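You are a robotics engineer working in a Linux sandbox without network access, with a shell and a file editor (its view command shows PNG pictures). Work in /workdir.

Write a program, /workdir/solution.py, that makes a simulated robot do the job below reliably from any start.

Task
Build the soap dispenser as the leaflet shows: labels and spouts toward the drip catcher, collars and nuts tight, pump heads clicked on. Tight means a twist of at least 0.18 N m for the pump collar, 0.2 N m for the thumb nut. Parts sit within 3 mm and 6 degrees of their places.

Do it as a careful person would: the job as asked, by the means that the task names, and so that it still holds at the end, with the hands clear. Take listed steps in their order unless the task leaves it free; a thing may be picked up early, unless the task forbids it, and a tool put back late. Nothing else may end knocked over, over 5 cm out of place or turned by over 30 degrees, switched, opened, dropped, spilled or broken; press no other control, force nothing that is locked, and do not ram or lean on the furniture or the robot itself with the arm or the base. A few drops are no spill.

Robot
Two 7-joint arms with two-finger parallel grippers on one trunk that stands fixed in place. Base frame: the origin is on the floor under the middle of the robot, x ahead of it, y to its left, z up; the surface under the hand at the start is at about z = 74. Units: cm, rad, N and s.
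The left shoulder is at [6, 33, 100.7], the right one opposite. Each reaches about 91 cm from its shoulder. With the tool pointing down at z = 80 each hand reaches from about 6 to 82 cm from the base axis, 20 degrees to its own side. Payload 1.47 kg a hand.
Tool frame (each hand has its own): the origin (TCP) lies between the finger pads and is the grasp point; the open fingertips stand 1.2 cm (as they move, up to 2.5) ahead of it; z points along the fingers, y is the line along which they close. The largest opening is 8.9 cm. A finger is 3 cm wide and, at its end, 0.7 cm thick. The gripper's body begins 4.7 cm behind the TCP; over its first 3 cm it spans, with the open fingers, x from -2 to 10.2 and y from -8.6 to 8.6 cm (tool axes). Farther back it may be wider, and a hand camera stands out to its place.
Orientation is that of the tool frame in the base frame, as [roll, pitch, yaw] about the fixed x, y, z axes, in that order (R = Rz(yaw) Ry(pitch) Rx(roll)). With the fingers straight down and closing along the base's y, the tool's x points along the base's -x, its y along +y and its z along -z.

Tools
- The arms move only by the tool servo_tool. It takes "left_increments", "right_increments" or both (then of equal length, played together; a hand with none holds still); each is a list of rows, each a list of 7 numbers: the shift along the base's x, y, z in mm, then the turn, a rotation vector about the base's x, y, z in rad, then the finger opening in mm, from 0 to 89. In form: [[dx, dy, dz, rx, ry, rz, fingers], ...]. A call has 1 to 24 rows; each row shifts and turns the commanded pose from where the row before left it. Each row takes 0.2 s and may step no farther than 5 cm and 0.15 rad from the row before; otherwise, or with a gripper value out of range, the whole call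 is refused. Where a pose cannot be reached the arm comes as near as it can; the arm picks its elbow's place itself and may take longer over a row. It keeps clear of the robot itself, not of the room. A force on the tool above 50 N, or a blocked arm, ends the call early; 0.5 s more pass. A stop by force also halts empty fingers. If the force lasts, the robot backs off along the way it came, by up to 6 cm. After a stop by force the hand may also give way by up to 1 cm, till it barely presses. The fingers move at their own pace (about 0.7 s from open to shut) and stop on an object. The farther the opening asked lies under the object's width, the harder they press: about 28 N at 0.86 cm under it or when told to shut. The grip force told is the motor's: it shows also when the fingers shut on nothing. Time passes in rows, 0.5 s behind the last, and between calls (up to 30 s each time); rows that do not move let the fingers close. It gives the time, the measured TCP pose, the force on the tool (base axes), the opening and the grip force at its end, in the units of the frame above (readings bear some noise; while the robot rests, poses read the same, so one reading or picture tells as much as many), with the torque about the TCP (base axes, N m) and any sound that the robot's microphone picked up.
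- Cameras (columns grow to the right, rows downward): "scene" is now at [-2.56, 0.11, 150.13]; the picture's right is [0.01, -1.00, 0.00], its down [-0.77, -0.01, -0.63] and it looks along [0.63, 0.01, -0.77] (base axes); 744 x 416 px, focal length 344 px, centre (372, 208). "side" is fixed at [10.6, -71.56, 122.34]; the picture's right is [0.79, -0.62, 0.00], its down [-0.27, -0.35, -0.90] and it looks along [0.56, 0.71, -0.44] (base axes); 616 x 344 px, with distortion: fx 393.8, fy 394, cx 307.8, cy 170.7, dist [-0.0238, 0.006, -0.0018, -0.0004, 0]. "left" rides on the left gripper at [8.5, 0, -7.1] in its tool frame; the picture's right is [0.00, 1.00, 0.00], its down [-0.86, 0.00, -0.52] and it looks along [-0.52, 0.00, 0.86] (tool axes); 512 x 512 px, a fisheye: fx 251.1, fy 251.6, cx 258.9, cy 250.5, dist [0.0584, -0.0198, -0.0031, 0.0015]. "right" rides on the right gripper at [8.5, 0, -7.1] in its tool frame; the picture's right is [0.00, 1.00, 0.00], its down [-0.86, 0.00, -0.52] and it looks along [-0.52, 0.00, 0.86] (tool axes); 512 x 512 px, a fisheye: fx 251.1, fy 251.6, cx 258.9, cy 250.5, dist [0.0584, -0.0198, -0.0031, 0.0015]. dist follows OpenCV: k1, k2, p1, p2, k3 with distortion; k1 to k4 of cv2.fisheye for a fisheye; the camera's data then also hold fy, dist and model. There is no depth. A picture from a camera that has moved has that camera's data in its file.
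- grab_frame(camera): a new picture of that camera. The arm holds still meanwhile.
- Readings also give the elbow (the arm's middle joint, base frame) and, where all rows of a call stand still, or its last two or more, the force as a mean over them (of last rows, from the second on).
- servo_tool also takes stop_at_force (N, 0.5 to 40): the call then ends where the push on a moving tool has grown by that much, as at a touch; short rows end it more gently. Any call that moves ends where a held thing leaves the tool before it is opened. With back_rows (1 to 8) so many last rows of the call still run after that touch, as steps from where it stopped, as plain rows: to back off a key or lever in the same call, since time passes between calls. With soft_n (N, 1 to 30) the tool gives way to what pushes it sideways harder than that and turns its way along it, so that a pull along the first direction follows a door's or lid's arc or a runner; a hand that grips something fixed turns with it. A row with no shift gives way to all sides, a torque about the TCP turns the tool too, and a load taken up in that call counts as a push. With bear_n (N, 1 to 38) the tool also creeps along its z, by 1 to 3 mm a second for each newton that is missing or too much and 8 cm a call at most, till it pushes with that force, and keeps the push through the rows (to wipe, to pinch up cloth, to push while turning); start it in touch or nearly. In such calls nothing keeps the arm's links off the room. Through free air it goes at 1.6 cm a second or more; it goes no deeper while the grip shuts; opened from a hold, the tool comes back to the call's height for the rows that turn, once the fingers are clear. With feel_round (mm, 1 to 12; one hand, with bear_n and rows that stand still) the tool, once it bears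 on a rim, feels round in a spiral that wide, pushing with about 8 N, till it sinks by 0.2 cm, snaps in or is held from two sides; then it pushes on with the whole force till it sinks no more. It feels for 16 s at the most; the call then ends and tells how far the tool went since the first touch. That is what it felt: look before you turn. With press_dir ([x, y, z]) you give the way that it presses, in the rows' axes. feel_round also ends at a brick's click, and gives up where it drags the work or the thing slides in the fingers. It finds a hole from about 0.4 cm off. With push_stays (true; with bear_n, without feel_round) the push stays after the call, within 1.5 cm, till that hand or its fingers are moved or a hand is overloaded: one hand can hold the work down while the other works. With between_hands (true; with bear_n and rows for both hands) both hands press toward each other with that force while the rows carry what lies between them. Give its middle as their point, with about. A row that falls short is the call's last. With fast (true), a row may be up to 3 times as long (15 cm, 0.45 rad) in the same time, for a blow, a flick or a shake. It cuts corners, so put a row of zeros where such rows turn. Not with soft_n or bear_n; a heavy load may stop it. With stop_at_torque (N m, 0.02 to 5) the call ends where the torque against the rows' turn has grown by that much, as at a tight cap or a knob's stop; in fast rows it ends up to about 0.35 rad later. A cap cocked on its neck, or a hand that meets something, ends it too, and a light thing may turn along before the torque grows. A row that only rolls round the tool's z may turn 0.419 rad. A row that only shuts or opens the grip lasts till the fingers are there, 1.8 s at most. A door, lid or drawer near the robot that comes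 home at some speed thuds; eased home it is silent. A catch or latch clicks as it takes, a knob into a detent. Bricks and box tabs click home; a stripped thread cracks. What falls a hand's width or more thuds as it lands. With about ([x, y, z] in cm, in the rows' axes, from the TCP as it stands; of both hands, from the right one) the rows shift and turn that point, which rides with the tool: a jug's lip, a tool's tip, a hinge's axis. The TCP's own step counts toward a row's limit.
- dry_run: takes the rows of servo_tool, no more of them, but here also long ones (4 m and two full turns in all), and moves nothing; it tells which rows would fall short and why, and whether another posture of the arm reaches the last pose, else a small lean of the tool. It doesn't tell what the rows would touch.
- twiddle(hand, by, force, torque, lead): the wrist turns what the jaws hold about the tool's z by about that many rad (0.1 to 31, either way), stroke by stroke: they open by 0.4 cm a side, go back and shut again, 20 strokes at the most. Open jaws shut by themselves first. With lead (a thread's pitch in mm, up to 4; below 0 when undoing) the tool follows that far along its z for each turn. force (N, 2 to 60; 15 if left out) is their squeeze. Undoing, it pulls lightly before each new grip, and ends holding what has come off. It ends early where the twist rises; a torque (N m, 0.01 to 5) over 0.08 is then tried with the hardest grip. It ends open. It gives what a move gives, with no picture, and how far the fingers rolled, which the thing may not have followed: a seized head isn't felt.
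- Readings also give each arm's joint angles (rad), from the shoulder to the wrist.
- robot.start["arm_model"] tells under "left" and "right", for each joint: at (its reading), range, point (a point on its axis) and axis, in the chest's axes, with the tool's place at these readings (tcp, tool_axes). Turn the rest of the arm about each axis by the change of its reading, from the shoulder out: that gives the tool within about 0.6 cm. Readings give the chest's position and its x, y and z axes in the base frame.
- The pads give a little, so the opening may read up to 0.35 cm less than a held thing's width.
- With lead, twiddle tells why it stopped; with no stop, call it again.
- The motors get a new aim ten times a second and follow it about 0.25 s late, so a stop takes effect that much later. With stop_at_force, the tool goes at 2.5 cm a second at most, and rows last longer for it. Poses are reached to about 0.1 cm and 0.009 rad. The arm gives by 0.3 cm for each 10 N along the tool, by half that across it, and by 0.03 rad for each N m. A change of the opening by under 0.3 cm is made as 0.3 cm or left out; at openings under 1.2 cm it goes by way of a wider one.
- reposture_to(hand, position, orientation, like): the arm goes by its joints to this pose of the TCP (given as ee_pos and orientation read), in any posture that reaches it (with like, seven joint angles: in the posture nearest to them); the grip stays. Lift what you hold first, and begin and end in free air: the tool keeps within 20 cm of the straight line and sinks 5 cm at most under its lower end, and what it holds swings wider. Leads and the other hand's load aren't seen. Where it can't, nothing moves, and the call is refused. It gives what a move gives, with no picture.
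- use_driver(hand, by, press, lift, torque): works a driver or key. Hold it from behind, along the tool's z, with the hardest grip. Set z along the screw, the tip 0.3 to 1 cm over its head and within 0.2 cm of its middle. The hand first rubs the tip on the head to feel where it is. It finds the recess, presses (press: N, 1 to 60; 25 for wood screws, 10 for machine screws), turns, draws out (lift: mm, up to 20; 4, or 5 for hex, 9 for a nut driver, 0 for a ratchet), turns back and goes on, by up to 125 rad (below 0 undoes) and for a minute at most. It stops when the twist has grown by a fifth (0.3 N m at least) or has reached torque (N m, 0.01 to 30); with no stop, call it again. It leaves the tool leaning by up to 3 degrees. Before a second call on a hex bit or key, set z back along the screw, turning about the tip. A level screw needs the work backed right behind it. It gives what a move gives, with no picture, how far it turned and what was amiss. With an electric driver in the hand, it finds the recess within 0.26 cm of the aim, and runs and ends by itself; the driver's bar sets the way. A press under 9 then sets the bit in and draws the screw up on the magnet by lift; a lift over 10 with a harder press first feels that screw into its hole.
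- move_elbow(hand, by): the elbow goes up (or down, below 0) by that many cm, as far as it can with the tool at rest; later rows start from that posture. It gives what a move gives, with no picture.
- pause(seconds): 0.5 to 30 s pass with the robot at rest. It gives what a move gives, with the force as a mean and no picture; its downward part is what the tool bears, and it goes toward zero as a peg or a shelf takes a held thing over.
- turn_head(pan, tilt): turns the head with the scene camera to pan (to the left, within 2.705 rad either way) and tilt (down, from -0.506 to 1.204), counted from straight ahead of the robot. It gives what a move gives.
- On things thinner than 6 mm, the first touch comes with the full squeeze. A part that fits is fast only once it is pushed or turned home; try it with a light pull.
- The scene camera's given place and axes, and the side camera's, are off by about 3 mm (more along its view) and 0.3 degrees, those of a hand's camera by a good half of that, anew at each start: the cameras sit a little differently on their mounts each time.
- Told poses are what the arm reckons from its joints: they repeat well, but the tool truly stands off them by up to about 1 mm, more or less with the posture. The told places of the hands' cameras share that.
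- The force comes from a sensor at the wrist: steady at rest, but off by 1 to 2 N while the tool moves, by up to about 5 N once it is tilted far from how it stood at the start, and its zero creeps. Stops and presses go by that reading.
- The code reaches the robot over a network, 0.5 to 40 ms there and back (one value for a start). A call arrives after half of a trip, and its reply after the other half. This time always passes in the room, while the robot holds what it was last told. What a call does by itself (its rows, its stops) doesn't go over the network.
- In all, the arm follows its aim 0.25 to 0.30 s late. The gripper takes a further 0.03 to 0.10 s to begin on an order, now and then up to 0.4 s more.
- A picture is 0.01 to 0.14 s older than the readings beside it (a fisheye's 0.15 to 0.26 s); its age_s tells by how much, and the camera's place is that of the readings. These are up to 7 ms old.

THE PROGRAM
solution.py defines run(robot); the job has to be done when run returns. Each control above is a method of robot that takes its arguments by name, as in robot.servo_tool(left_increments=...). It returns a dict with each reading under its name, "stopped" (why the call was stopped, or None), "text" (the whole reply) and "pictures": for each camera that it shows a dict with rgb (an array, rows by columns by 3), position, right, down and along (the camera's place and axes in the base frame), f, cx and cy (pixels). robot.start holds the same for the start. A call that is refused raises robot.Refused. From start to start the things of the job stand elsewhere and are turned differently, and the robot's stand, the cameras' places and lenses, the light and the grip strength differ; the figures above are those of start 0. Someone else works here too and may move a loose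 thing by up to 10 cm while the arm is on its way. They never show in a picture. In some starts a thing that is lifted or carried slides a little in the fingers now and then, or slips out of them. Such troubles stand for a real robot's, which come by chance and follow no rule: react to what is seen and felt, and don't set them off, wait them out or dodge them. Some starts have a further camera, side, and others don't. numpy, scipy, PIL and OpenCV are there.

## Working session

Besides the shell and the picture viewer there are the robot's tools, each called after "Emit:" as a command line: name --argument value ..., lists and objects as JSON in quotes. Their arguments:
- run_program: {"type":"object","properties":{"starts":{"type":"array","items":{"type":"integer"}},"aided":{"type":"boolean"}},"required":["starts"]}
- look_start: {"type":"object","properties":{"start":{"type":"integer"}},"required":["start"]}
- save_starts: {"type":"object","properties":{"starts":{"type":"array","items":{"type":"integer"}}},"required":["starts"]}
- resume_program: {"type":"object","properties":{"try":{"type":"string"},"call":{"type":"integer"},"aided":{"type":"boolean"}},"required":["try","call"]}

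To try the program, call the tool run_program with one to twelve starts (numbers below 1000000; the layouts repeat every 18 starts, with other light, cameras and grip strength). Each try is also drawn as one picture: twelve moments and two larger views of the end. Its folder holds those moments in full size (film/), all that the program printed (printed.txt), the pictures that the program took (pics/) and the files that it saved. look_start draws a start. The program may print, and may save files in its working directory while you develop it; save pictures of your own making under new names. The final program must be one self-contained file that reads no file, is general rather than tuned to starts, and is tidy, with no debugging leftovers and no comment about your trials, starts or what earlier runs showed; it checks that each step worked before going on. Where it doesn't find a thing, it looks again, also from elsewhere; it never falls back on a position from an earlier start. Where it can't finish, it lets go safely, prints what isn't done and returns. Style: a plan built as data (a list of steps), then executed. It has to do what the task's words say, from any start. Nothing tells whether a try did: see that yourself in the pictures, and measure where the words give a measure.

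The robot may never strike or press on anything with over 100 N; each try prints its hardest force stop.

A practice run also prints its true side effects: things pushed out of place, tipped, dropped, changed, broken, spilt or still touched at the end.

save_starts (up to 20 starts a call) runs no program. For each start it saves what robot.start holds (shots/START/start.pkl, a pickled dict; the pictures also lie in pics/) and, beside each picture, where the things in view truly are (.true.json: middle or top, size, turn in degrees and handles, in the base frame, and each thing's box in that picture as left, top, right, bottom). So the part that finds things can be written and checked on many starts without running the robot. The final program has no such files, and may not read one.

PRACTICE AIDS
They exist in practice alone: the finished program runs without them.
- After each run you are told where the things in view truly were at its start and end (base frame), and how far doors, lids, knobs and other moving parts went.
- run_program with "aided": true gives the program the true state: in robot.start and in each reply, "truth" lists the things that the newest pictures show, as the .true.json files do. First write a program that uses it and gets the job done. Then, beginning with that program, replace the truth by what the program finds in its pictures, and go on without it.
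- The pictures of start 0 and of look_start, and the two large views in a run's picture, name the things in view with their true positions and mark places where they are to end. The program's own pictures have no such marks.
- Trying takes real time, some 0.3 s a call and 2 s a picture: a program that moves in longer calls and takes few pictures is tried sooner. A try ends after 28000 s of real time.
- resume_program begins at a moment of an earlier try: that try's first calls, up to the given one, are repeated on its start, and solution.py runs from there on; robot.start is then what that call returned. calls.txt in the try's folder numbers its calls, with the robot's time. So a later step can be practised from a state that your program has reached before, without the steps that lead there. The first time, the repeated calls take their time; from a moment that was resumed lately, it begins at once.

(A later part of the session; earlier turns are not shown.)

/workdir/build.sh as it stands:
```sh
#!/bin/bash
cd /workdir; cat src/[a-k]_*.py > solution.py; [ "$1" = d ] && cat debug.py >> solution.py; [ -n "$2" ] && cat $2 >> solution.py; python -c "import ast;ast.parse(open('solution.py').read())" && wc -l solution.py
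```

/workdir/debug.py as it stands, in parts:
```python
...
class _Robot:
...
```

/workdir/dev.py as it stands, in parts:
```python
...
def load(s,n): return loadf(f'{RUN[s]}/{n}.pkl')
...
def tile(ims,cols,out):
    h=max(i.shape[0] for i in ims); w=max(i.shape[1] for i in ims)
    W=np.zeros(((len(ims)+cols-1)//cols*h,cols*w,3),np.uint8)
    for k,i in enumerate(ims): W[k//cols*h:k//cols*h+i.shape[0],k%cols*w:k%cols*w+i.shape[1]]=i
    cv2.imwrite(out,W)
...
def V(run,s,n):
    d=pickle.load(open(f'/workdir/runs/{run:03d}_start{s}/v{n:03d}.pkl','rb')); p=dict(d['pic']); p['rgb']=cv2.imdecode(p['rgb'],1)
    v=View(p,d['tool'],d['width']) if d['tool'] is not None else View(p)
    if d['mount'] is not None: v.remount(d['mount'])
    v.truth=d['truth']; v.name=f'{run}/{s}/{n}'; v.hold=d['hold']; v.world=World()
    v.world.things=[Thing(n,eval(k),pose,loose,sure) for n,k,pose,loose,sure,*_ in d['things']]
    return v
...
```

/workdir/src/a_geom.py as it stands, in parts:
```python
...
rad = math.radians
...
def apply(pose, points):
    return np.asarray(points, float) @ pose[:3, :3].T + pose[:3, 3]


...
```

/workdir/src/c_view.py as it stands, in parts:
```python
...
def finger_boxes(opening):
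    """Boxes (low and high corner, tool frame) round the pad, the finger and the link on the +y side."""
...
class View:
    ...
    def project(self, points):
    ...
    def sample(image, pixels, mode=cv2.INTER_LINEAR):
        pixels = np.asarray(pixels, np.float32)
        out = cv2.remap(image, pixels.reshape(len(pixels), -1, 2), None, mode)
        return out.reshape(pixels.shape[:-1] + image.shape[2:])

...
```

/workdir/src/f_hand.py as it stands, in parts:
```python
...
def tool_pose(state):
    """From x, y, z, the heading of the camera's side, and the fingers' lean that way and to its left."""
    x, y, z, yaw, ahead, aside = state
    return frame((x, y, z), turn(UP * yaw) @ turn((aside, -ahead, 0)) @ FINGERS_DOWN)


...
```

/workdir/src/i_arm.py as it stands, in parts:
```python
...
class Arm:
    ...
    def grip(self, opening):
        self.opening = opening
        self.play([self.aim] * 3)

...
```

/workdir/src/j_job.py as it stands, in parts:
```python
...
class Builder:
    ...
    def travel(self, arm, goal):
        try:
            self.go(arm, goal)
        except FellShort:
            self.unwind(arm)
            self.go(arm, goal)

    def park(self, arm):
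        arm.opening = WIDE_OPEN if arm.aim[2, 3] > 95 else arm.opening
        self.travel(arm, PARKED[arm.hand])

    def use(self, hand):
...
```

Emit:
run_program --starts '[0,5,7,11]' --aided true

```text
start 0: the program ran to its end; ended at 915 s after 367 calls; force stops 0; side effects: none; picture: runs/020_start0/film.png
truly, at the start (base frame, cm): shampoo bottle middle [80.2, 10.4, 79.5], turned 24.0 degrees; pump tube middle [76.1, -29.1, 81.3], turned 56.0 degrees; conditioner bottle middle [71.3, 22.7, 79.5], turned 49.0 degrees; pump tube middle [73.0, -33.7, 81.3], turned 56.0 degrees; body wash bottle middle [47.8, -1.3, 79.5], turned 4.0 degrees; pump tube middle [69.9, -38.2, 81.3], turned 56.0 degrees; lock bar middle [59.1, 32.4, 74.4], turned -90.0 degrees; drip catcher middle [43.5, 22.2, 74.8], turned -63.0 degrees; pump collar middle [58.3, -21.5, 75.2], turned 92.0 degrees; pump head middle [49.3, -21.9, 75.4], turned -88.0 degrees; pump collar middle [58.6, -27.9, 75.2], turned 92.0 degrees; pump head middle [49.6, -28.3, 75.4], turned -88.0 degrees; pump collar middle [58.8, -34.3, 75.2], turned 92.0 degrees; pump head middle [49.8, -34.7, 75.4], turned -88.0 degrees; thumb nut middle [58.0, -40.0, 75.1], turned 92.0 degrees; thumb nut middle [50.0, -40.4, 75.1], turned 92.0 degrees
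truly, at the end (base frame, cm): shampoo bottle middle [70.1, 7.0, 80.7], turned -90.0 degrees; pump tube middle [70.0, 0.1, 83.4], turned 70.0 degrees; conditioner bottle middle [70.0, 0.0, 80.7], turned -91.0 degrees; pump tube middle [70.1, 7.0, 83.4], turned 85.0 degrees; body wash bottle middle [70.0, -7.0, 80.7], turned -90.0 degrees; pump tube middle [53.8, -10.8, 74.9], turned 92.0 degrees; lock bar middle [59.1, 32.4, 74.4], turned -90.0 degrees; drip catcher middle [63.9, 0.0, 76.0], turned -90.0 degrees; pump collar middle [58.3, -21.5, 75.2], turned 92.0 degrees; pump head middle [49.3, -21.9, 75.4], turned -88.0 degrees; pump collar middle [58.6, -27.9, 75.2], turned 92.0 degrees; pump head middle [49.6, -28.3, 75.4], turned -88.0 degrees; pump collar middle [58.8, -34.3, 75.2], turned 92.0 degrees; pump head middle [49.8, -34.7, 75.4], turned -88.0 degrees; thumb nut middle [58.0, -40.0, 75.1], turned 92.0 degrees; thumb nut middle [50.0, -40.4, 75.1], turned 92.0 degrees
169.5 put the shampoo bottle in place   again: test drop
199.5 put the shampoo bottle in place   again: stopped in row 22 (right hand): the arm was blocked; the commanded pose is now th
442.4 put the shampoo tube in place   again: test drop
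540.7 put the body wash tube in place   again: the fingers didn't shut on it
902.4 put the body wash tube in place Stopped: the fingers didn't shut on it
915.0 put the body wash tube in place Not done: put the body wash tube in place
cpu 91

start 5: the program ran to its end; ended at 211 s after 75 calls; force stops 0; side effects: none; picture: runs/020_start5/film.png
truly, at the start (base frame, cm): shampoo bottle middle [77.0, 22.2, 79.5], turned -131.0 degrees; pump tube middle [76.0, -8.5, 81.3], turned 78.0 degrees; conditioner bottle middle [85.2, 34.7, 79.5], turned 160.0 degrees; pump tube middle [74.8, -13.9, 81.3], turned 78.0 degrees; body wash bottle middle [35.7, 43.8, 79.5], turned -150.0 degrees; pump tube middle [73.7, -19.3, 81.3], turned 78.0 degrees; lock bar middle [62.7, 42.1, 74.4], turned -107.0 degrees; drip catcher middle [47.2, 28.6, 74.8], turned 106.0 degrees; pump collar middle [57.4, -14.1, 75.2], turned 93.0 degrees; pump head middle [48.4, -14.5, 75.4], turned -87.0 degrees; pump collar middle [57.7, -20.4, 75.2], turned 93.0 degrees; pump head middle [48.7, -20.9, 75.4], turned -87.0 degrees; pump collar middle [58.0, -26.8, 75.2], turned 93.0 degrees; pump head middle [49.1, -27.3, 75.4], turned -87.0 degrees; thumb nut middle [57.3, -32.6, 75.1], turned 93.0 degrees; thumb nut middle [49.4, -33.0, 75.1], turned 93.0 degrees
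truly, at the end (base frame, cm): shampoo bottle middle [59.6, 28.2, 77.8], turned -128.0 degrees; pump tube middle [76.0, -8.5, 81.3], turned 78.0 degrees; conditioner bottle middle [85.2, 34.7, 79.5], turned 160.0 degrees; pump tube middle [74.8, -13.9, 81.3], turned 78.0 degrees; body wash bottle middle [35.7, 43.8, 79.5], turned -150.0 degrees; pump tube middle [73.7, -19.3, 81.3], turned 78.0 degrees; lock bar middle [62.7, 42.1, 74.4], turned -107.0 degrees; drip catcher middle [59.0, 10.0, 76.0], turned 90.0 degrees; pump collar middle [57.4, -14.1, 75.2], turned 93.0 degrees; pump head middle [48.4, -14.5, 75.4], turned -87.0 degrees; pump collar middle [57.7, -20.4, 75.2], turned 93.0 degrees; pump head middle [48.7, -20.9, 75.4], turned -87.0 degrees; pump collar middle [58.0, -26.8, 75.2], turned 93.0 degrees; pump head middle [49.1, -27.3, 75.4], turned -87.0 degrees; thumb nut middle [57.3, -32.6, 75.1], turned 93.0 degrees; thumb nut middle [49.4, -33.0, 75.1], turned 93.0 degrees
195.2 put the shampoo bottle in place   again: test drop
198.7 put the shampoo bottle in place   again: no hand gets at the shampoo
198.7 put the shampoo bottle in place Stopped: no hand gets at the shampoo
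211.3 put the shampoo bottle in place Not done: put the shampoo bottle in place; put the conditioner bottle in place; put the bo
cpu 53

start 7: the program ran to its end; ended at 847 s after 385 calls; force stops 0; side effects: none; picture: runs/020_start7/film.png
truly, at the start (base frame, cm): shampoo bottle middle [75.3, 30.8, 79.5], turned 83.0 degrees; pump tube middle [81.4, -18.0, 81.3], turned 86.0 degrees; conditioner bottle middle [72.2, 18.2, 79.5], turned -28.0 degrees; pump tube middle [81.0, -23.5, 81.3], turned 86.0 degrees; body wash bottle middle [47.1, 7.8, 79.5], turned -71.0 degrees; pump tube middle [80.7, -29.0, 81.3], turned 86.0 degrees; lock bar middle [64.0, 26.1, 74.4], turned -88.0 degrees; drip catcher middle [39.8, 24.1, 74.8], turned 8.0 degrees; pump collar middle [61.2, -29.7, 75.2], turned 94.0 degrees; pump head middle [52.2, -30.3, 75.4], turned -86.0 degrees; pump collar middle [61.6, -36.1, 75.2], turned 94.0 degrees; pump head middle [52.7, -36.7, 75.4], turned -86.0 degrees; pump collar middle [62.1, -42.5, 75.2], turned 94.0 degrees; pump head middle [53.1, -43.1, 75.4], turned -86.0 degrees; thumb nut middle [61.4, -48.2, 75.1], turned 94.0 degrees; thumb nut middle [53.5, -48.8, 75.1], turned 94.0 degrees
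truly, at the end (base frame, cm): shampoo bottle middle [70.0, 2.0, 80.7], turned -90.0 degrees; pump tube middle [70.1, -5.0, 83.4], turned 101.0 degrees; conditioner bottle middle [70.1, -5.0, 80.7], turned -90.0 degrees; pump tube middle [70.0, 2.0, 83.4], turned 101.0 degrees; body wash bottle middle [70.0, -12.0, 80.7], turned -90.0 degrees; pump tube middle [52.4, -8.3, 74.9], turned 179.0 degrees; lock bar middle [64.0, 26.1, 74.4], turned -88.0 degrees; drip catcher middle [64.0, -5.0, 76.0], turned -90.0 degrees; pump collar middle [61.2, -29.7, 75.2], turned 94.0 degrees; pump head middle [52.2, -30.3, 75.4], turned -86.0 degrees; pump collar middle [61.6, -36.1, 75.2], turned 94.0 degrees; pump head middle [52.7, -36.7, 75.4], turned -86.0 degrees; pump collar middle [62.1, -42.5, 75.2], turned 94.0 degrees; pump head middle [53.1, -43.1, 75.4], turned -86.0 degrees; thumb nut middle [61.4, -48.2, 75.1], turned 94.0 degrees; thumb nut middle [53.5, -48.8, 75.1], turned 94.0 degrees
177.5 put the shampoo bottle in place   again: test drop
247.1 put the shampoo bottle in place   again: it slipped out of the fingers
389.6 put the shampoo bottle in place   again: the label of the shampoo wasn't to be seen
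539.7 put the shampoo tube in place   again: test drop
619.0 put the body wash tube in place   again: the fingers didn't shut on it
837.0 put the body wash tube in place Stopped: the fingers didn't shut on it
847.1 put the body wash tube in place Not done: put the body wash tube in place
cpu 79

start 11: the program ran to its end; ended at 949 s after 509 calls; force stops 0; side effects: none; picture: runs/020_start11/film.png
truly, at the start (base frame, cm): shampoo bottle middle [76.3, 24.3, 79.5], turned -144.0 degrees; pump tube middle [73.9, -17.2, 81.3], turned 105.0 degrees; conditioner bottle middle [83.8, 37.6, 79.5], turned 60.0 degrees; pump tube middle [75.3, -22.5, 81.3], turned 105.0 degrees; body wash bottle middle [48.4, 8.5, 79.5], turned 154.0 degrees; pump tube middle [76.7, -27.8, 81.3], turned 105.0 degrees; lock bar middle [64.6, 57.5, 74.4], turned 173.0 degrees; drip catcher middle [53.3, 40.6, 74.8], turned 40.0 degrees; pump collar middle [60.6, -16.4, 75.2], turned 99.0 degrees; pump head middle [51.7, -17.8, 75.4], turned -81.0 degrees; pump collar middle [61.6, -22.7, 75.2], turned 99.0 degrees; pump head middle [52.8, -24.1, 75.4], turned -81.0 degrees; pump collar middle [62.7, -29.0, 75.2], turned 99.0 degrees; pump head middle [53.8, -30.5, 75.4], turned -81.0 degrees; thumb nut middle [62.6, -34.8, 75.1], turned 99.0 degrees; thumb nut middle [54.7, -36.1, 75.1], turned 99.0 degrees
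truly, at the end (base frame, cm): shampoo bottle middle [68.4, 42.1, 76.7], turned 49.0 degrees; pump tube middle [73.9, -17.2, 81.3], turned 105.0 degrees; conditioner bottle middle [83.8, 37.6, 79.5], turned 60.0 degrees; pump tube middle [75.3, -22.5, 81.3], turned 105.0 degrees; body wash bottle middle [46.5, 8.3, 79.5], turned 161.0 degrees; pump tube middle [76.7, -27.8, 81.3], turned 105.0 degrees; lock bar middle [64.6, 57.5, 74.4], turned 173.0 degrees; drip catcher middle [58.7, 9.8, 76.1], turned 90.0 degrees; pump collar middle [60.6, -16.4, 75.2], turned 99.0 degrees; pump head middle [51.7, -17.8, 75.4], turned -81.0 degrees; pump collar middle [61.6, -22.7, 75.2], turned 99.0 degrees; pump head middle [52.8, -24.1, 75.4], turned -81.0 degrees; pump collar middle [62.7, -29.0, 75.2], turned 99.0 degrees; pump head middle [53.8, -30.5, 75.4], turned -81.0 degrees; thumb nut middle [62.6, -34.8, 75.1], turned 99.0 degrees; thumb nut middle [54.7, -36.1, 75.1], turned 99.0 degrees
196.7 put the drip catcher in place   again: the drip catcher doesn't go down to its seat
709.0 put the shampoo bottle in place   again: test drop
741.4 put the shampoo bottle in place   again: stopped in row 9 (left hand): the arm was blocked (hand on something outside); th
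784.5 put the shampoo bottle in place   again: stopped in row 8 (left hand): the arm was blocked (hand on something outside); th
934.0 put the shampoo bottle in place   again: no hand gets at the shampoo
934.0 put the shampoo bottle in place Stopped: no hand gets at the shampoo
948.9 put the shampoo bottle in place Not done: put the shampoo bottle in place; put the conditioner bottle in place; put the bo
cpu 66
```

```bash
cd /workdir && sed -i 's/ j \[-0-9.,\]\* e \[0-9\]\*\/\//XXXX/' lg.sh; cat > lg.sh <<'E'
#!/bin/bash
# lg.sh run start t0 t1 [width] : compact log between two robot times (J=1 keeps the joints)
R='s/ j [-0-9.,]* e [0-9]*//'; [ -n "$J" ] && R='s/XX//'
awk -v a=$3 -v b=$4 '{ if ($1 ~ /^\[/ && $2 ~ /^[0-9.]+$/) t=$2; if (t>=a && t<=b) print }' runs/$(printf %03d $1)_start$2/log.txt | sed -e 's/ servo / /' -e "$R" -e 's/stopped in row/row/; s/ (\(left\|right\) hand)//; s/^\[[0-9]*\] look/  look/; s/^\[[0-9]*\] //' | cut -c1-${5:-170}
E
grep calibrate runs/020_start11/log.txt; ./lg.sh 20 11 85 135 150; ./lg.sh 20 11 135 700 | grep -E "^##|held|confirm|pin|base" | cut -c1-150 | head -50
```

```text
   calibrate (65.12,10.08,74.00 y-0.1 t0.0) ('left', array([0.09, 0.07, 0.26]), array([-0.54,  1.98,  2.52])) ('right', array([-0.  ,  0.03,  0.19]), array([ 1.63, -0.39, -3.51]))
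113.7 l n19  p 63.5,33.63,89.64 a 0.6,30.1,0.2 F 0.4,0,-0.4 w 8.88
  look v014 left
   label conditioner False (83.83,37.87,74.00 y59.6 t0.0) TRUE [83.8, 37.6] z[74.0, 85.0] y150.0 t0
117.0 l n13  p 73.95,54.3,90.44 a 1,19.9,0 F 0.2,0.1,-0.4 w 8.88
  look v015 left
   label conditioner True (83.83,37.87,74.00 y149.6 t0.0) TRUE [83.8, 37.6] z[74.0, 85.0] y150.0 t0
   find_label conditioner True 0.4s
   plan conditioner 0.0s 1.8 l True (65.12,10.08,75.20 y-0.1 t0.0) [20. 24.  0.] -130
## 117.0 keep the body wash bottle in reach
   plan body wash 0.0s 0.5 l True (65.12,3.08,75.20 y-0.1 t0.0) [-106.   -0.    0.] 10
## 117.0 put the drip catcher in place
   plan drip catcher 0.1s 2.8 l True (59.02,10.09,75.20 y-0.1 t0.0) [40.  0. -0.] -90
121.1 l n16  p 54.47,39.32,84.23 a 39.9,-0,0.1 F -0.1,0.1,-0.1 w 2.48
  look v016 left
   pin drip catcher True m0.92 s0.86 (53.39,40.80,74.00 y129.7 t0.0) TRUE [53.3, 40.6] z[74.0, 75.6] y130.0 t0
122.7 l n5  p 54.56,39.35,83.22 a 39.9,-0,0.1 F -0.1,0.1,0.2 w 2.48
126.7 l n17 stop=6 p 54.62,39.39,77.19 a 39.5,0,0.1 F 0.1,0,0 w 2.48
   lower over -0.06 goal [54.58 39.36 77.25]
  look v017 left
   pin drip catcher True m0.87 s0.85 (53.37,40.76,74.00 y129.6 t0.0) TRUE [53.3, 40.6] z[74.0, 75.6] y130.0 t0
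128.1 l n3  p 54.62,39.42,77.28 a 39.5,0,0.2 F -0.5,0.2,2.4 w 0.32
  look v018 left
   pin drip catcher True m0.78 s0.55 (53.46,40.75,74.00 y129.4 t0.0) TRUE [53.4, 40.6] z[74.0, 75.7] y129.0 t2
130.6 l n9  p 54.59,39.4,84.23 a 39.5,0,0 F 0,0.1,-0.5 w 0.28
   held drip catcher  (59.01,14.07,78.15 y-0.2 t0.1) TRUE [59.0, 14.1] z[78.2, 79.9] y0.0 t1
   held drip catcher  (59.02,14.10,78.16 y-0.4 t0.1) TRUE [59.0, 14.1] z[78.2, 79.9] y0.0 t1
## 196.7   again: the drip catcher doesn't go down to its seat
   held drip catcher  (50.29,38.16,81.06 y129.7 t0.2) TRUE [50.2, 38.0] z[81.1, 82.8] y130.0 t1
   confirm drip catcher m0.91 s0.86 (53.46,40.75,74.00 y129.4 t0.0) -> (53.46,40.82,74.00 y129.6 t0.0) TRUE [53.4, 40.6] z[74.0, 75.6] y130.0 t0
   base m0.87 s0.87 (65.13,10.19,74.00 y0.1 t0.0)
   pin drip catcher True m0.94 s0.86 (53.47,40.82,74.00 y129.5 t0.0) TRUE [53.4, 40.6] z[74.0, 75.6] y130.0 t0
   pin drip catcher True m0.82 s0.83 (53.45,40.82,74.00 y129.5 t0.0) TRUE [53.4, 40.6] z[74.0, 75.6] y130.0 t0
   pin drip catcher True m0.83 s0.57 (53.55,40.77,74.00 y129.4 t0.0) TRUE [53.5, 40.6] z[74.0, 75.7] y129.0 t1
   held drip catcher  (58.95,14.05,78.19 y-0.3 t0.1) TRUE [58.9, 14.0] z[78.2, 79.9] y0.0 t1
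   held drip catcher  (59.00,14.09,78.22 y-0.2 t0.4) TRUE [58.9, 14.1] z[78.1, 80.0] y0.0 t1
## 295.1   again: the drip catcher doesn't go down to its seat
   held drip catcher  (50.55,38.24,80.94 y129.3 t0.2) TRUE [50.5, 38.1] z[80.9, 82.7] y129.0 t1
   confirm drip catcher m0.92 s0.86 (53.55,40.77,74.00 y129.4 t0.0) -> (53.62,40.80,74.00 y129.4 t0.0) TRUE [53.5, 40.6] z[74.0, 75.6] y129.0 t0
   base m0.87 s0.88 (65.15,10.17,74.00 y0.0 t0.0)
   pin drip catcher True m0.93 s0.85 (53.48,40.79,74.00 y129.5 t0.0) TRUE [53.5, 40.6] z[74.0, 75.6] y129.0 t0
   pin drip catcher True m0.84 s0.83 (53.51,40.78,74.00 y129.4 t0.0) TRUE [53.5, 40.6] z[74.0, 75.6] y129.0 t0
   pin drip catcher True m0.77 s0.55 (53.42,40.84,74.00 y129.4 t0.0) TRUE [53.5, 40.7] z[74.0, 75.7] y129.0 t2
   held drip catcher  (58.99,14.06,78.22 y179.6 t0.3) TRUE [59.0, 14.0] z[78.3, 79.9] y-180.0 t0
   held drip catcher  (58.99,14.12,78.17 y179.8 t0.1) TRUE [59.0, 14.0] z[78.2, 79.9] y-180.0 t1
## 393.9   again: the drip catcher doesn't go down to its seat
   held drip catcher  (56.53,43.34,80.98 y129.5 t0.4) TRUE [56.6, 43.2] z[81.0, 82.8] y130.0 t1
   confirm drip catcher m0.91 s0.86 (53.42,40.84,74.00 y129.4 t0.0) -> (53.49,40.86,74.00 y129.5 t0.0) TRUE [53.5, 40.7] z[74.0, 75.6] y130.0 t0
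   base m0.39 s0.17 (65.04,10.34,74.00 y0.5 t0.0)
   pin drip catcher True m0.92 s0.85 (53.62,40.87,74.00 y129.6 t0.0) TRUE [53.5, 40.7] z[74.0, 75.6] y130.0 t0
   pin drip catcher True m0.79 s0.85 (53.59,40.87,74.00 y129.5 t0.0) TRUE [53.5, 40.7] z[74.0, 75.6] y130.0 t0
   pin drip catcher True m0.72 s0.62 (53.61,40.92,74.00 y129.5 t0.0) TRUE [53.5, 40.8] z[74.0, 75.7] y129.0 t1
   held drip catcher  (59.04,10.11,78.20 y179.7 t0.1) TRUE [58.9, 9.8] z[78.2, 79.9] y-180.0 t1
   held drip catcher  (59.05,10.09,78.24 y180.0 t0.2) TRUE [58.9, 9.8] z[78.2, 79.9] y-180.0 t1
## 488.2   again: the drip catcher doesn't go down to its seat
   held drip catcher  (50.45,38.42,81.02 y129.5 t0.3) TRUE [50.3, 38.3] z[81.0, 82.7] y130.0 t1
   confirm drip catcher m0.92 s0.86 (53.61,40.92,74.00 y129.5 t0.0) -> (53.58,40.94,74.00 y129.6 t0.0) TRUE [53.5, 40.8] z[74.0, 75.6] y130.0 t0
   base m0.86 s0.93 (65.13,10.20,74.00 y0.1 t0.0)
   pin drip catcher True m0.93 s0.86 (53.57,40.93,74.00 y129.5 t0.0) TRUE [53.5, 40.8] z[74.0, 75.6] y130.0 t0
   pin drip catcher True m0.87 s0.85 (53.61,40.93,74.00 y129.5 t0.0) TRUE [53.5, 40.8] z[74.0, 75.6] y130.0 t0
   pin drip catcher True m0.82 s0.57 (53.63,40.93,74.00 y129.5 t0.0) TRUE [53.5, 40.7] z[74.0, 75.7] y130.0 t1
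   held drip catcher  (59.02,14.16,78.17 y-0.0 t0.1) TRUE [59.0, 14.2] z[78.2, 79.9] y0.0 t0
   held drip catcher  (58.95,14.13,78.18 y0.0 t0.2) TRUE [58.9, 14.1] z[78.2, 79.9] y0.0 t1
## 584.5   again: the drip catcher doesn't go down to its seat
   held drip catcher  (50.58,38.50,81.07 y129.2 t0.3) TRUE [50.5, 38.3] z[81.0, 82.8] y129.0 t1
   confirm drip catcher m0.91 s0.86 (53.63,40.93,74.00 y129.5 t0.0) -> (53.61,40.98,74.00 y129.7 t0.0) TRUE [53.5, 40.8] z[74.0, 75.6] y130.0 t0
   base m0.86 s0.88 (65.14,10.17,74.00 y0.1 t0.0)
   pin drip catcher True m0.96 s0.85 (53.47,40.98,74.00 y129.7 t0.0) TRUE [53.5, 40.8] z[74.0, 75.6] y130.0 t0
   pin drip catcher True m0.87 s0.83 (53.49,40.98,74.00 y129.6 t0.0) TRUE [53.5, 40.8] z[74.0, 75.6] y130.0 t0
   pin drip catcher True m0.78 s0.56 (53.42,41.04,74.00 y129.6 t0.0) TRUE [53.5, 40.9] z[74.0, 75.7] y130.0 t1
   held drip catcher  (58.97,14.07,78.16 y179.9 t0.1) TRUE [59.0, 14.0] z[78.2, 79.9] y-180.0 t0
   held drip catcher  (58.95,14.12,78.23 y-179.7 t0.1) TRUE [59.0, 14.0] z[78.2, 79.9] y-180.0 t1
   confirm drip catcher m0.95 s0.71 (59.02,10.09,75.20 y179.9 t0.0) -> (58.81,9.95,75.20 y-179.9 t0.0) TRUE [58.7, 9.8] z[75.2, 77.0] y-180.0 t1
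   base m0.84 s0.75 (65.07,10.18,74.00 y-0.0 t0.0)
## 684.2 put the shampoo bottle in place
```

```bash
cd /workdir && J=1 ./lg.sh 20 11 130 170 190 | grep -v "^  look" | head -40; for s in 0 5 7; do awk '/held drip/{f=1} f{print; n++} n>5{exit}' runs/020_start$s/log.txt | sed -e 's/ servo / /' | cut -c1-190; grep -m1 "confirm drip" runs/020_start$s/log.txt; done
```

```text
130.6 l n9  p 54.59,39.4,84.23 a 39.5,0,0 F 0,0.1,-0.5 w 0.28 j 0.4,0.3,-0.5,2.1,0.2,0.8,0.4 e 128
136.1 l n24  p 57.01,14.74,92.15 a -86.3,0.1,4.5 F -0.3,0.1,-0.7 w 0.28 j 0.5,0.2,-0.1,1.9,0,0.9,-1.2 e 128
138.6 l n10  p 57.08,14.03,81.43 a -90.1,0.1,4.7 F 0,0,-0.7 w 0.28 j 0.5,0.4,-0.2,2,0.1,0.7,-1.2 e 126
   sinking CATCHER -0.11
   held drip catcher  (59.01,14.07,78.15 y-0.2 t0.1) TRUE [59.0, 14.1] z[78.2, 79.9] y0.0 t1
141.8 l n12  p 56.99,10.14,81.47 a -90.1,0,4.7 F 0,0.1,-0.6 w 0.28 j 0.6,0.4,-0.1,1.9,0,0.7,-1.2 e 125
143.4 l n17 stop=5 p 57.1,10.1,80.08 a -90.1,0.1,4.7 F 0.4,0.1,0.5 w 0.28 j 0.5,0.5,-0.1,1.9,0,0.7,-1.2 e 124 row 5: TOUCH
   lower over 1.60 goal [57.05 10.09 78.48]
144.8 l n4 stop=5 p 57.16,10.13,80.66 a -90.1,0,4.7 F 0,0.2,-0.4 w 0.28 j 0.5,0.5,-0.1,1.9,0,0.7,-1.2 e 125
146.0 l n16 stop=5 p 57.19,10.16,80.06 a -90.1,0.1,4.7 F 0.2,0.3,0.4 w 0.28 j 0.5,0.5,-0.1,1.9,0,0.7,-1.2 e 124 row 4: TOUCH
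   lower over 1.58 goal [57.22 10.09 78.48]
147.4 l n4 stop=5 p 56.85,10.04,80.65 a -89.8,-0.1,4.7 F 0,0.1,-0.7 w 0.28 j 0.5,0.5,-0.1,1.9,0,0.7,-1.1 e 125
148.6 l n16 stop=5 p 56.9,10.03,80.1 a -89.8,-0.1,4.7 F 0.4,0.4,0.4 w 0.28 j 0.5,0.5,-0.1,1.9,0,0.7,-1.1 e 124 row 3: TOUCH
   lower over 1.62 goal [56.88 10.09 78.48]
150.0 l n4 stop=5 p 57.02,10.3,80.7 a -89.8,-0.1,4.7 F 0,0,-0.5 w 0.28 j 0.5,0.5,-0.1,1.9,0,0.7,-1.2 e 125
151.3 l n16 stop=5 p 57.08,10.28,80.08 a -89.8,-0.1,4.7 F 0.7,0.4,0.8 w 0.28 j 0.5,0.5,-0.1,1.9,0,0.7,-1.2 e 124 row 4: TOUCH
   lower over 1.60 goal [57.05 10.26 78.48]
152.7 l n4 stop=5 p 56.98,9.91,80.68 a -90.3,-0.1,4.7 F 0,0.1,-0.4 w 0.28 j 0.5,0.5,-0.1,1.9,0,0.7,-1.2 e 125
153.9 l n16 stop=5 p 57.06,9.95,80.09 a -90.3,-0.1,4.6 F 0.4,0,0.3 w 0.28 j 0.5,0.5,-0.1,1.9,0,0.7,-1.2 e 124 row 4: TOUCH
   lower over 1.61 goal [57.05  9.92 78.48]
155.3 l n4 stop=5 p 57.08,10.2,80.67 a -89.8,-0.1,4.8 F -0.1,0,-0.3 w 0.28 j 0.5,0.5,-0.1,1.9,0,0.7,-1.1 e 125
156.5 l n16 stop=5 p 57.14,10.17,80.07 a -89.9,-0,4.7 F 0.2,0.4,0.4 w 0.28 j 0.5,0.5,-0.1,1.9,0,0.7,-1.2 e 124 row 3: TOUCH
   lower over 1.59 goal [57.17 10.21 78.48]
157.9 l n4 stop=5 p 56.85,9.95,80.69 a -89.9,-0.1,4.8 F 0.1,0,-0.4 w 0.28 j 0.5,0.5,-0.1,1.9,0,0.7,-1.1 e 125
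159.1 l n16 stop=5 p 56.91,9.95,80.11 a -89.8,-0.1,4.7 F -0.2,-0.4,0.8 w 0.28 j 0.5,0.5,-0.1,1.9,0,0.7,-1.1 e 124 row 4: TOUCH
   lower over 1.63 goal [56.93  9.97 78.48]
160.5 l n4 stop=5 p 56.88,10.26,80.69 a -90.3,0.3,4.7 F 0.1,0,-0.3 w 0.28 j 0.5,0.5,-0.1,2,0,0.7,-1.2 e 125
161.8 l n16 stop=5 p 56.93,10.23,80.06 a -90.4,0.4,4.6 F 0.4,0.1,0 w 0.28 j 0.5,0.5,-0.1,2,0,0.7,-1.2 e 124 row 4: TOUCH
   lower over 1.58 goal [56.93 10.21 78.48]
163.2 l n4 stop=5 p 57.12,10.01,80.69 a -89.8,-0.1,4.7 F -0.2,0.1,-0.5 w 0.28 j 0.5,0.5,-0.1,1.9,0,0.7,-1.1 e 125
164.5 l n16 stop=5 p 57.22,10,80.06 a -89.8,-0.1,4.6 F 0.2,-0.4,0.4 w 0.28 j 0.5,0.5,-0.1,1.9,0,0.7,-1.1 e 124 row 4: TOUCH
   lower over 1.58 goal [57.17  9.97 78.48]
166.0 l n5  p 57.08,10.01,81.49 a -89.8,-0.1,4.7 F -0.1,-0.1,-0.7 w 0.28 j 0.5,0.4,-0.1,1.9,0,0.7,-1.1 e 125
169.0 l n12  p 57.09,14.06,81.44 a -90.4,-0.1,4.7 F -0.1,-0.1,-0.3 w 0.28 j 0.5,0.4,-0.1,2,0,0.7,-1.2 e 126
   sinking CATCHER -0.09
   held drip catcher  (59.02,14.10,78.16 y-0.4 t0.1) TRUE [59.0, 14.1] z[78.2, 79.9] y0.0 t1
   held drip catcher  (63.87,4.05,78.20 y-0.3 t0.1) TRUE [63.8, 4.1] z[78.2, 79.9] y0.0 t0
[44] 131.7 l n12  p 61.91,0.02,81.49 a -90.1,-0,5 F 0,0,-0.1 w 0.28 j 0.4,0.7,0.1,1.5,-0.2,0.9,-0.9 e 119
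[45] 135.5 l n18 stop=5 p 62.01,-0.03,78.4 a -90.1,-0,5 F 0.2,0,1 w 0.28 j 0.5,0.8,0.1,1.5,-0.2,0.8,-0.9 e 118 stopped in row 16 (left hand): TOUCH
   lower over -0.09 goal [61.93  0.04 78.49]
[46] 137.1 l n3  p 61.88,-0.01,78.41 a -90.1,-0,5 F 0,0.1,0.2 w 2.48 j 0.5,0.8,0.1,1.5,-0.2,0.8,-0.9 e 118
[47] 139.7 l n10  p 61.96,0.04,85.45 a -90.1,-0,5 F -0.5,0.2,0 w 2.48 j 0.4,0.7,0.1,1.4,-0.2,1,-0.9 e 120
   confirm drip catcher m0.93 s0.73 (63.86,0.03,75.20 y-0.1 t0.0) -> (63.88,-0.08,75.20 y-0.3 t0.0) TRUE [63.9, 0.0] z[75.2, 76.8] y0.0 t0
   held drip catcher  (58.76,14.07,78.21 y0.2 t0.1) TRUE [58.8, 14.1] z[78.3, 79.9] y-180.0 t0
[56] 162.3 l n18  p 56.92,10.13,81.52 a -89.8,0,4.8 F 0.8,0.3,-0.3 w 0.27 j 0.3,0.4,0.1,1.9,-0.1,0.7,-1.1 e 125
[57] 166.0 l n18 stop=5 p 56.98,10.1,78.4 a -89.8,0,4.8 F 0.3,0.1,0.6 w 0.27 j 0.3,0.5,0.1,2,-0.1,0.6,-1 e 124 stopped in row 16 (left hand): TOUCH
   lower over -0.12 goal [56.9  10.13 78.52]
[58] 167.3 l n3  p 56.98,10.1,78.41 a -89.8,0,4.8 F 0.2,0.1,0.1 w 2.48 j 0.3,0.5,0.1,2,-0.1,0.6,-1 e 124
[59] 169.9 l n10  p 56.94,10.16,85.39 a -89.8,0,4.8 F 0.6,0,0 w 2.48 j 0.3,0.4,0.1,1.9,-0.1,0.8,-1.1 e 126
   confirm drip catcher m0.92 s0.71 (58.80,10.10,75.20 y0.1 t0.0) -> (58.94,10.02,75.20 y0.3 t0.0) TRUE [59.0, 10.0] z[75.2, 76.8] y-180.0 t0
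   held drip catcher  (63.99,-1.00,78.23 y-0.1 t0.5) TRUE [63.9, -1.0] z[78.3, 80.0] y0.0 t0
[45] 134.1 l n12  p 62.12,-4.96,81.53 a -90.1,0,4.6 F 0.3,0.1,-0.2 w 0.28 j 0.4,0.9,0.3,1.3,-0.3,1,-0.8 e 116
[46] 137.8 l n18 stop=5 p 62.18,-5.01,78.43 a -90,0.1,4.7 F -0.1,0.1,0.6 w 0.28 j 0.4,0.9,0.3,1.3,-0.3,0.9,-0.8 e 115 stopped in row 16 (left hand): TOUCH
   lower over -0.08 goal [62.09 -4.95 78.51]
[47] 139.2 l n3  p 62.18,-5.01,78.43 a -90,0.1,4.7 F 0.3,0.1,0.2 w 2.48 j 0.4,0.9,0.3,1.3,-0.3,0.9,-0.8 e 115
[48] 141.8 l n10  p 62.09,-4.97,85.41 a -90,0.1,4.7 F 0.2,0.1,0 w 2.48 j 0.4,0.8,0.3,1.2,-0.3,1.1,-0.8 e 117
   confirm drip catcher m0.94 s0.71 (63.99,-4.94,75.20 y-0.0 t0.0) -> (64.17,-5.04,75.20 y-0.1 t0.0) TRUE [64.0, -5.0] z[75.2, 76.8] y0.0 t0
```

```bash
cd /workdir && cat > exp.py <<'E'
def run(robot):
    b = Builder(_Robot(robot))
    for arm in b.arms.values(): b.park(arm)
    arm = b.use('left'); b.robot.turn_head(pan=0.0, tilt=0.5)
    b.travel(arm, tool_pose((28, 0, 126, 0, rad(-25), 0)))
    for w in (8.9, 4.4, 2.5, 0):
        arm.grip(w); arm.grip(w); b.robot.grab_frame(camera='scene'); _pk.dump((arm.pose, arm.width), open(f'tool{_S["n"]}.pkl', 'wb'))
E
./build.sh d exp.py; for s in 0 5 7 11; do echo == $s; grep -E "refind|plan .*(shampoo|tube)|again" runs/020_start$s/log.txt | grep -v "drip" | cut -c1-170 | head -12; done
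```

```text
1958 solution.py
== 0
   plan shampoo 0.0s 1.7 l True (69.97,7.02,75.20 y-0.1 t0.0) [ 5. 24. -0.] -110
## 169.5   again: test drop
   refind shampoo True FALLEN 1s (40.86,22.82,74.00 y92.9 t0.0) TRUE [40.8, 23.7] z[74.0, 79.4] y93.0 t90
   plan shampoo 0.6s 3.6 r False (41.34,25.31,78.66 y60.0 t90.0) [93.  0.  0.] 60
## 199.5   again: stopped in row 22 (right hand): the arm was blocked; the commanded pose is now the measured one
   plan shampoo 0.6s 4.6 r False (41.34,25.31,78.66 y60.0 t90.0) [92. -0. -0.] 60
## 234.3   again: stopped in row 22 (right hand): the arm was blocked; the commanded pose is now the measured one
   plan shampoo 0.7s 5.2 l False (37.69,19.34,78.66 y150.0 t90.0) [-88.  35.   0.] -30
   plan shampoo 0.0s 1.0 l True (69.97,7.02,75.20 y-0.1 t0.0) [29.  0. -0.] -120
   plan pump tube 0.0s 0.7 r True (69.97,7.02,76.70 y14.9 t0.0) [15. 22. -0.] 30
   plan pump tube 0.0s 0.6 r True (69.97,7.02,76.70 y14.9 t0.0) [15. 22. -0.] 30
   plan pump tube 0.0s 0.6 r True (69.97,7.02,76.70 y29.9 t0.0) [ 0. 22.  0.] 30
== 5
   plan shampoo 0.0s 0.2 l True (64.88,17.11,75.20 y0.1 t0.0) [-33.   8.   0.] 10
## 195.2   again: test drop
   refind shampoo True FALLEN 1s (59.56,28.57,74.00 y-38.7 t0.0) TRUE [59.6, 28.2] z[74.9, 80.7] y-38.0 t89
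   plan shampoo 0.5s None
   plan shampoo 0.5s None
## 198.7   again: no hand gets at the shampoo
   plan shampoo 0.5s None
   plan shampoo 0.5s None
## 198.7   again: no hand gets at the shampoo
   plan shampoo 0.5s None
   plan shampoo 0.5s None
## 198.7   again: no hand gets at the shampoo
== 7
   plan shampoo 0.0s 2.1 l True (70.09,2.06,75.20 y-0.0 t0.0) [73. 16. -0.] -100
## 177.5   again: test drop
   refind shampoo True FALLEN 1s (58.41,56.72,74.00 y131.7 t0.0) TRUE [57.8, 57.3] z[74.0, 79.4] y132.0 t90
   plan shampoo 0.6s 4.7 l False (42.69,51.66,78.66 y-150.0 t90.0) [-48.  35.   0.] 30
   plan shampoo 0.0s 2.0 l True (70.09,2.06,75.20 y-0.0 t0.0) [121.   8.   0.] -90
## 247.1   again: it slipped out of the fingers
   refind shampoo True  1s (47.58,44.67,74.00 y-3.2 t0.0) TRUE [47.5, 44.6] z[74.0, 85.0] y176.0 t0
   plan shampoo 0.0s 1.5 l True (70.09,2.06,75.20 y-0.0 t0.0) [97.  8.  0.] -80
## 275.6   again: it slipped out of the fingers
   refind shampoo True FALLEN 1s (53.53,44.52,74.00 y-1.5 t0.0) TRUE [54.3, 44.5] z[74.0, 79.4] y179.0 t90
   plan shampoo 0.4s 3.8 l False (52.67,38.00,78.66 y0.0 t90.0) [-2.  0.  0.] 0
## 389.6   again: the label of the shampoo wasn't to be seen
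== 11
   plan shampoo 0.0s 0.2 l True (65.13,17.08,75.20 y-0.1 t0.0) [-45.   8.   0.] 10
## 709.0   again: test drop
   refind shampoo True FALLEN 1s (67.61,41.48,74.00 y49.7 t0.0) TRUE [68.1, 42.0] z[74.0, 79.4] y123.0 t90
   plan shampoo 0.4s 3.9 l False (62.67,38.00,78.66 y0.0 t90.0) [50.  0. -0.] 0
## 741.4   again: stopped in row 9 (left hand): the arm was blocked (hand on something outside); the commanded pose is now the measured one
   plan shampoo 0.6s 4.9 l False (62.67,38.00,78.66 y0.0 t90.0) [49.  0.  0.] 0
## 784.5   again: stopped in row 8 (left hand): the arm was blocked (hand on something outside); the commanded pose is now the measured one
   plan shampoo 0.7s 5.9 l False (62.67,38.00,78.66 y0.0 t90.0) [50.  0. -0.] 0
## 827.8   again: stopped in row 8 (left hand): the arm was blocked (hand on something outside); the commanded pose is now the measured one
   plan shampoo 0.8s 6.9 l False (62.67,38.00,78.66 y0.0 t90.0) [50.  0. -0.] 0
## 870.4   again: stopped in row 8 (left hand): the arm was blocked (hand on something outside); the commanded pose is now the measured one
   plan shampoo 1.2s 7.9 l False (62.67,38.00,78.66 y0.0 t90.0) [50.  0. -0.] 0
```

Emit:
run_program --starts '[0]' --aided true

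```text
start 0: the program ran to its end; ended at 33 s after 18 calls; force stops 0; side effects: none; picture: runs/021_start0/film.png
truly, at the start (base frame, cm): shampoo bottle middle [80.2, 10.4, 79.5], turned 24.0 degrees; pump tube middle [76.1, -29.1, 81.3], turned 56.0 degrees; conditioner bottle middle [71.3, 22.7, 79.5], turned 49.0 degrees; pump tube middle [73.0, -33.7, 81.3], turned 56.0 degrees; body wash bottle middle [47.8, -1.3, 79.5], turned 4.0 degrees; pump tube middle [69.9, -38.2, 81.3], turned 56.0 degrees; lock bar middle [59.1, 32.4, 74.4], turned -90.0 degrees; drip catcher middle [43.5, 22.2, 74.8], turned -63.0 degrees; pump collar middle [58.3, -21.5, 75.2], turned 92.0 degrees; pump head middle [49.3, -21.9, 75.4], turned -88.0 degrees; pump collar middle [58.6, -27.9, 75.2], turned 92.0 degrees; pump head middle [49.6, -28.3, 75.4], turned -88.0 degrees; pump collar middle [58.8, -34.3, 75.2], turned 92.0 degrees; pump head middle [49.8, -34.7, 75.4], turned -88.0 degrees; thumb nut middle [58.0, -40.0, 75.1], turned 92.0 degrees; thumb nut middle [50.0, -40.4, 75.1], turned 92.0 degrees
truly, at the end (base frame, cm): shampoo bottle middle [80.2, 10.4, 79.5], turned 24.0 degrees; pump tube middle [76.1, -29.1, 81.3], turned 56.0 degrees; conditioner bottle middle [71.3, 22.7, 79.5], turned 49.0 degrees; pump tube middle [73.0, -33.7, 81.3], turned 56.0 degrees; body wash bottle middle [47.8, -1.3, 79.5], turned 4.0 degrees; pump tube middle [69.9, -38.2, 81.3], turned 56.0 degrees; lock bar middle [59.1, 32.4, 74.4], turned -90.0 degrees; drip catcher middle [43.5, 22.2, 74.8], turned -63.0 degrees; pump collar middle [58.3, -21.5, 75.2], turned 92.0 degrees; pump head middle [49.3, -21.9, 75.4], turned -88.0 degrees;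 pump collar middle [58.6, -27.9, 75.2], turned 92.0 degrees; pump head middle [49.6, -28.3, 75.4], turned -88.0 degrees; pump collar middle [58.8, -34.3, 75.2], turned 92.0 degrees; pump head middle [49.8, -34.7, 75.4], turned -88.0 degrees; thumb nut middle [58.0, -40.0, 75.1], turned 92.0 degrees; thumb nut middle [50.0, -40.4, 75.1], turned 92.0 degrees
```

```bash
cd /workdir && cat > t25.py <<'E'
from dev import *
ims=[]
for n in (1,2,3,4):
    v=V(21,0,n); tool,w=pickle.load(open(f'runs/021_start0/tool{n}.pkl','rb'))
    ys,zs=np.meshgrid(np.arange(-11,11,1/22),np.arange(-18,4,1/22)); P=apply(tool,np.dstack([0*ys,ys,zs]))
    im=np.ascontiguousarray(np.clip(255*(np.clip(v.sample(v.rgb,v.project(P),cv2.INTER_CUBIC),0,255)/255)**.7,0,255).astype(np.uint8)[:,:,::-1])
    px=lambda y,z:(int((y+11)*22),int((z+18)*22))
    for lo,hi in finger_boxes(w)+[((-2,-4.5,-7.7),(2,4.5,-4.7)),((-3.8,-5.2,-17),(3.8,5.2,-7.7))]:
        cv2.rectangle(im,px(lo[1],lo[2]),px(hi[1],hi[2]),(0,0,255),1)
    ims.append(im)
tile(ims,2,'v/a.png')
E
python t25.py
```

```text
(no output)
```

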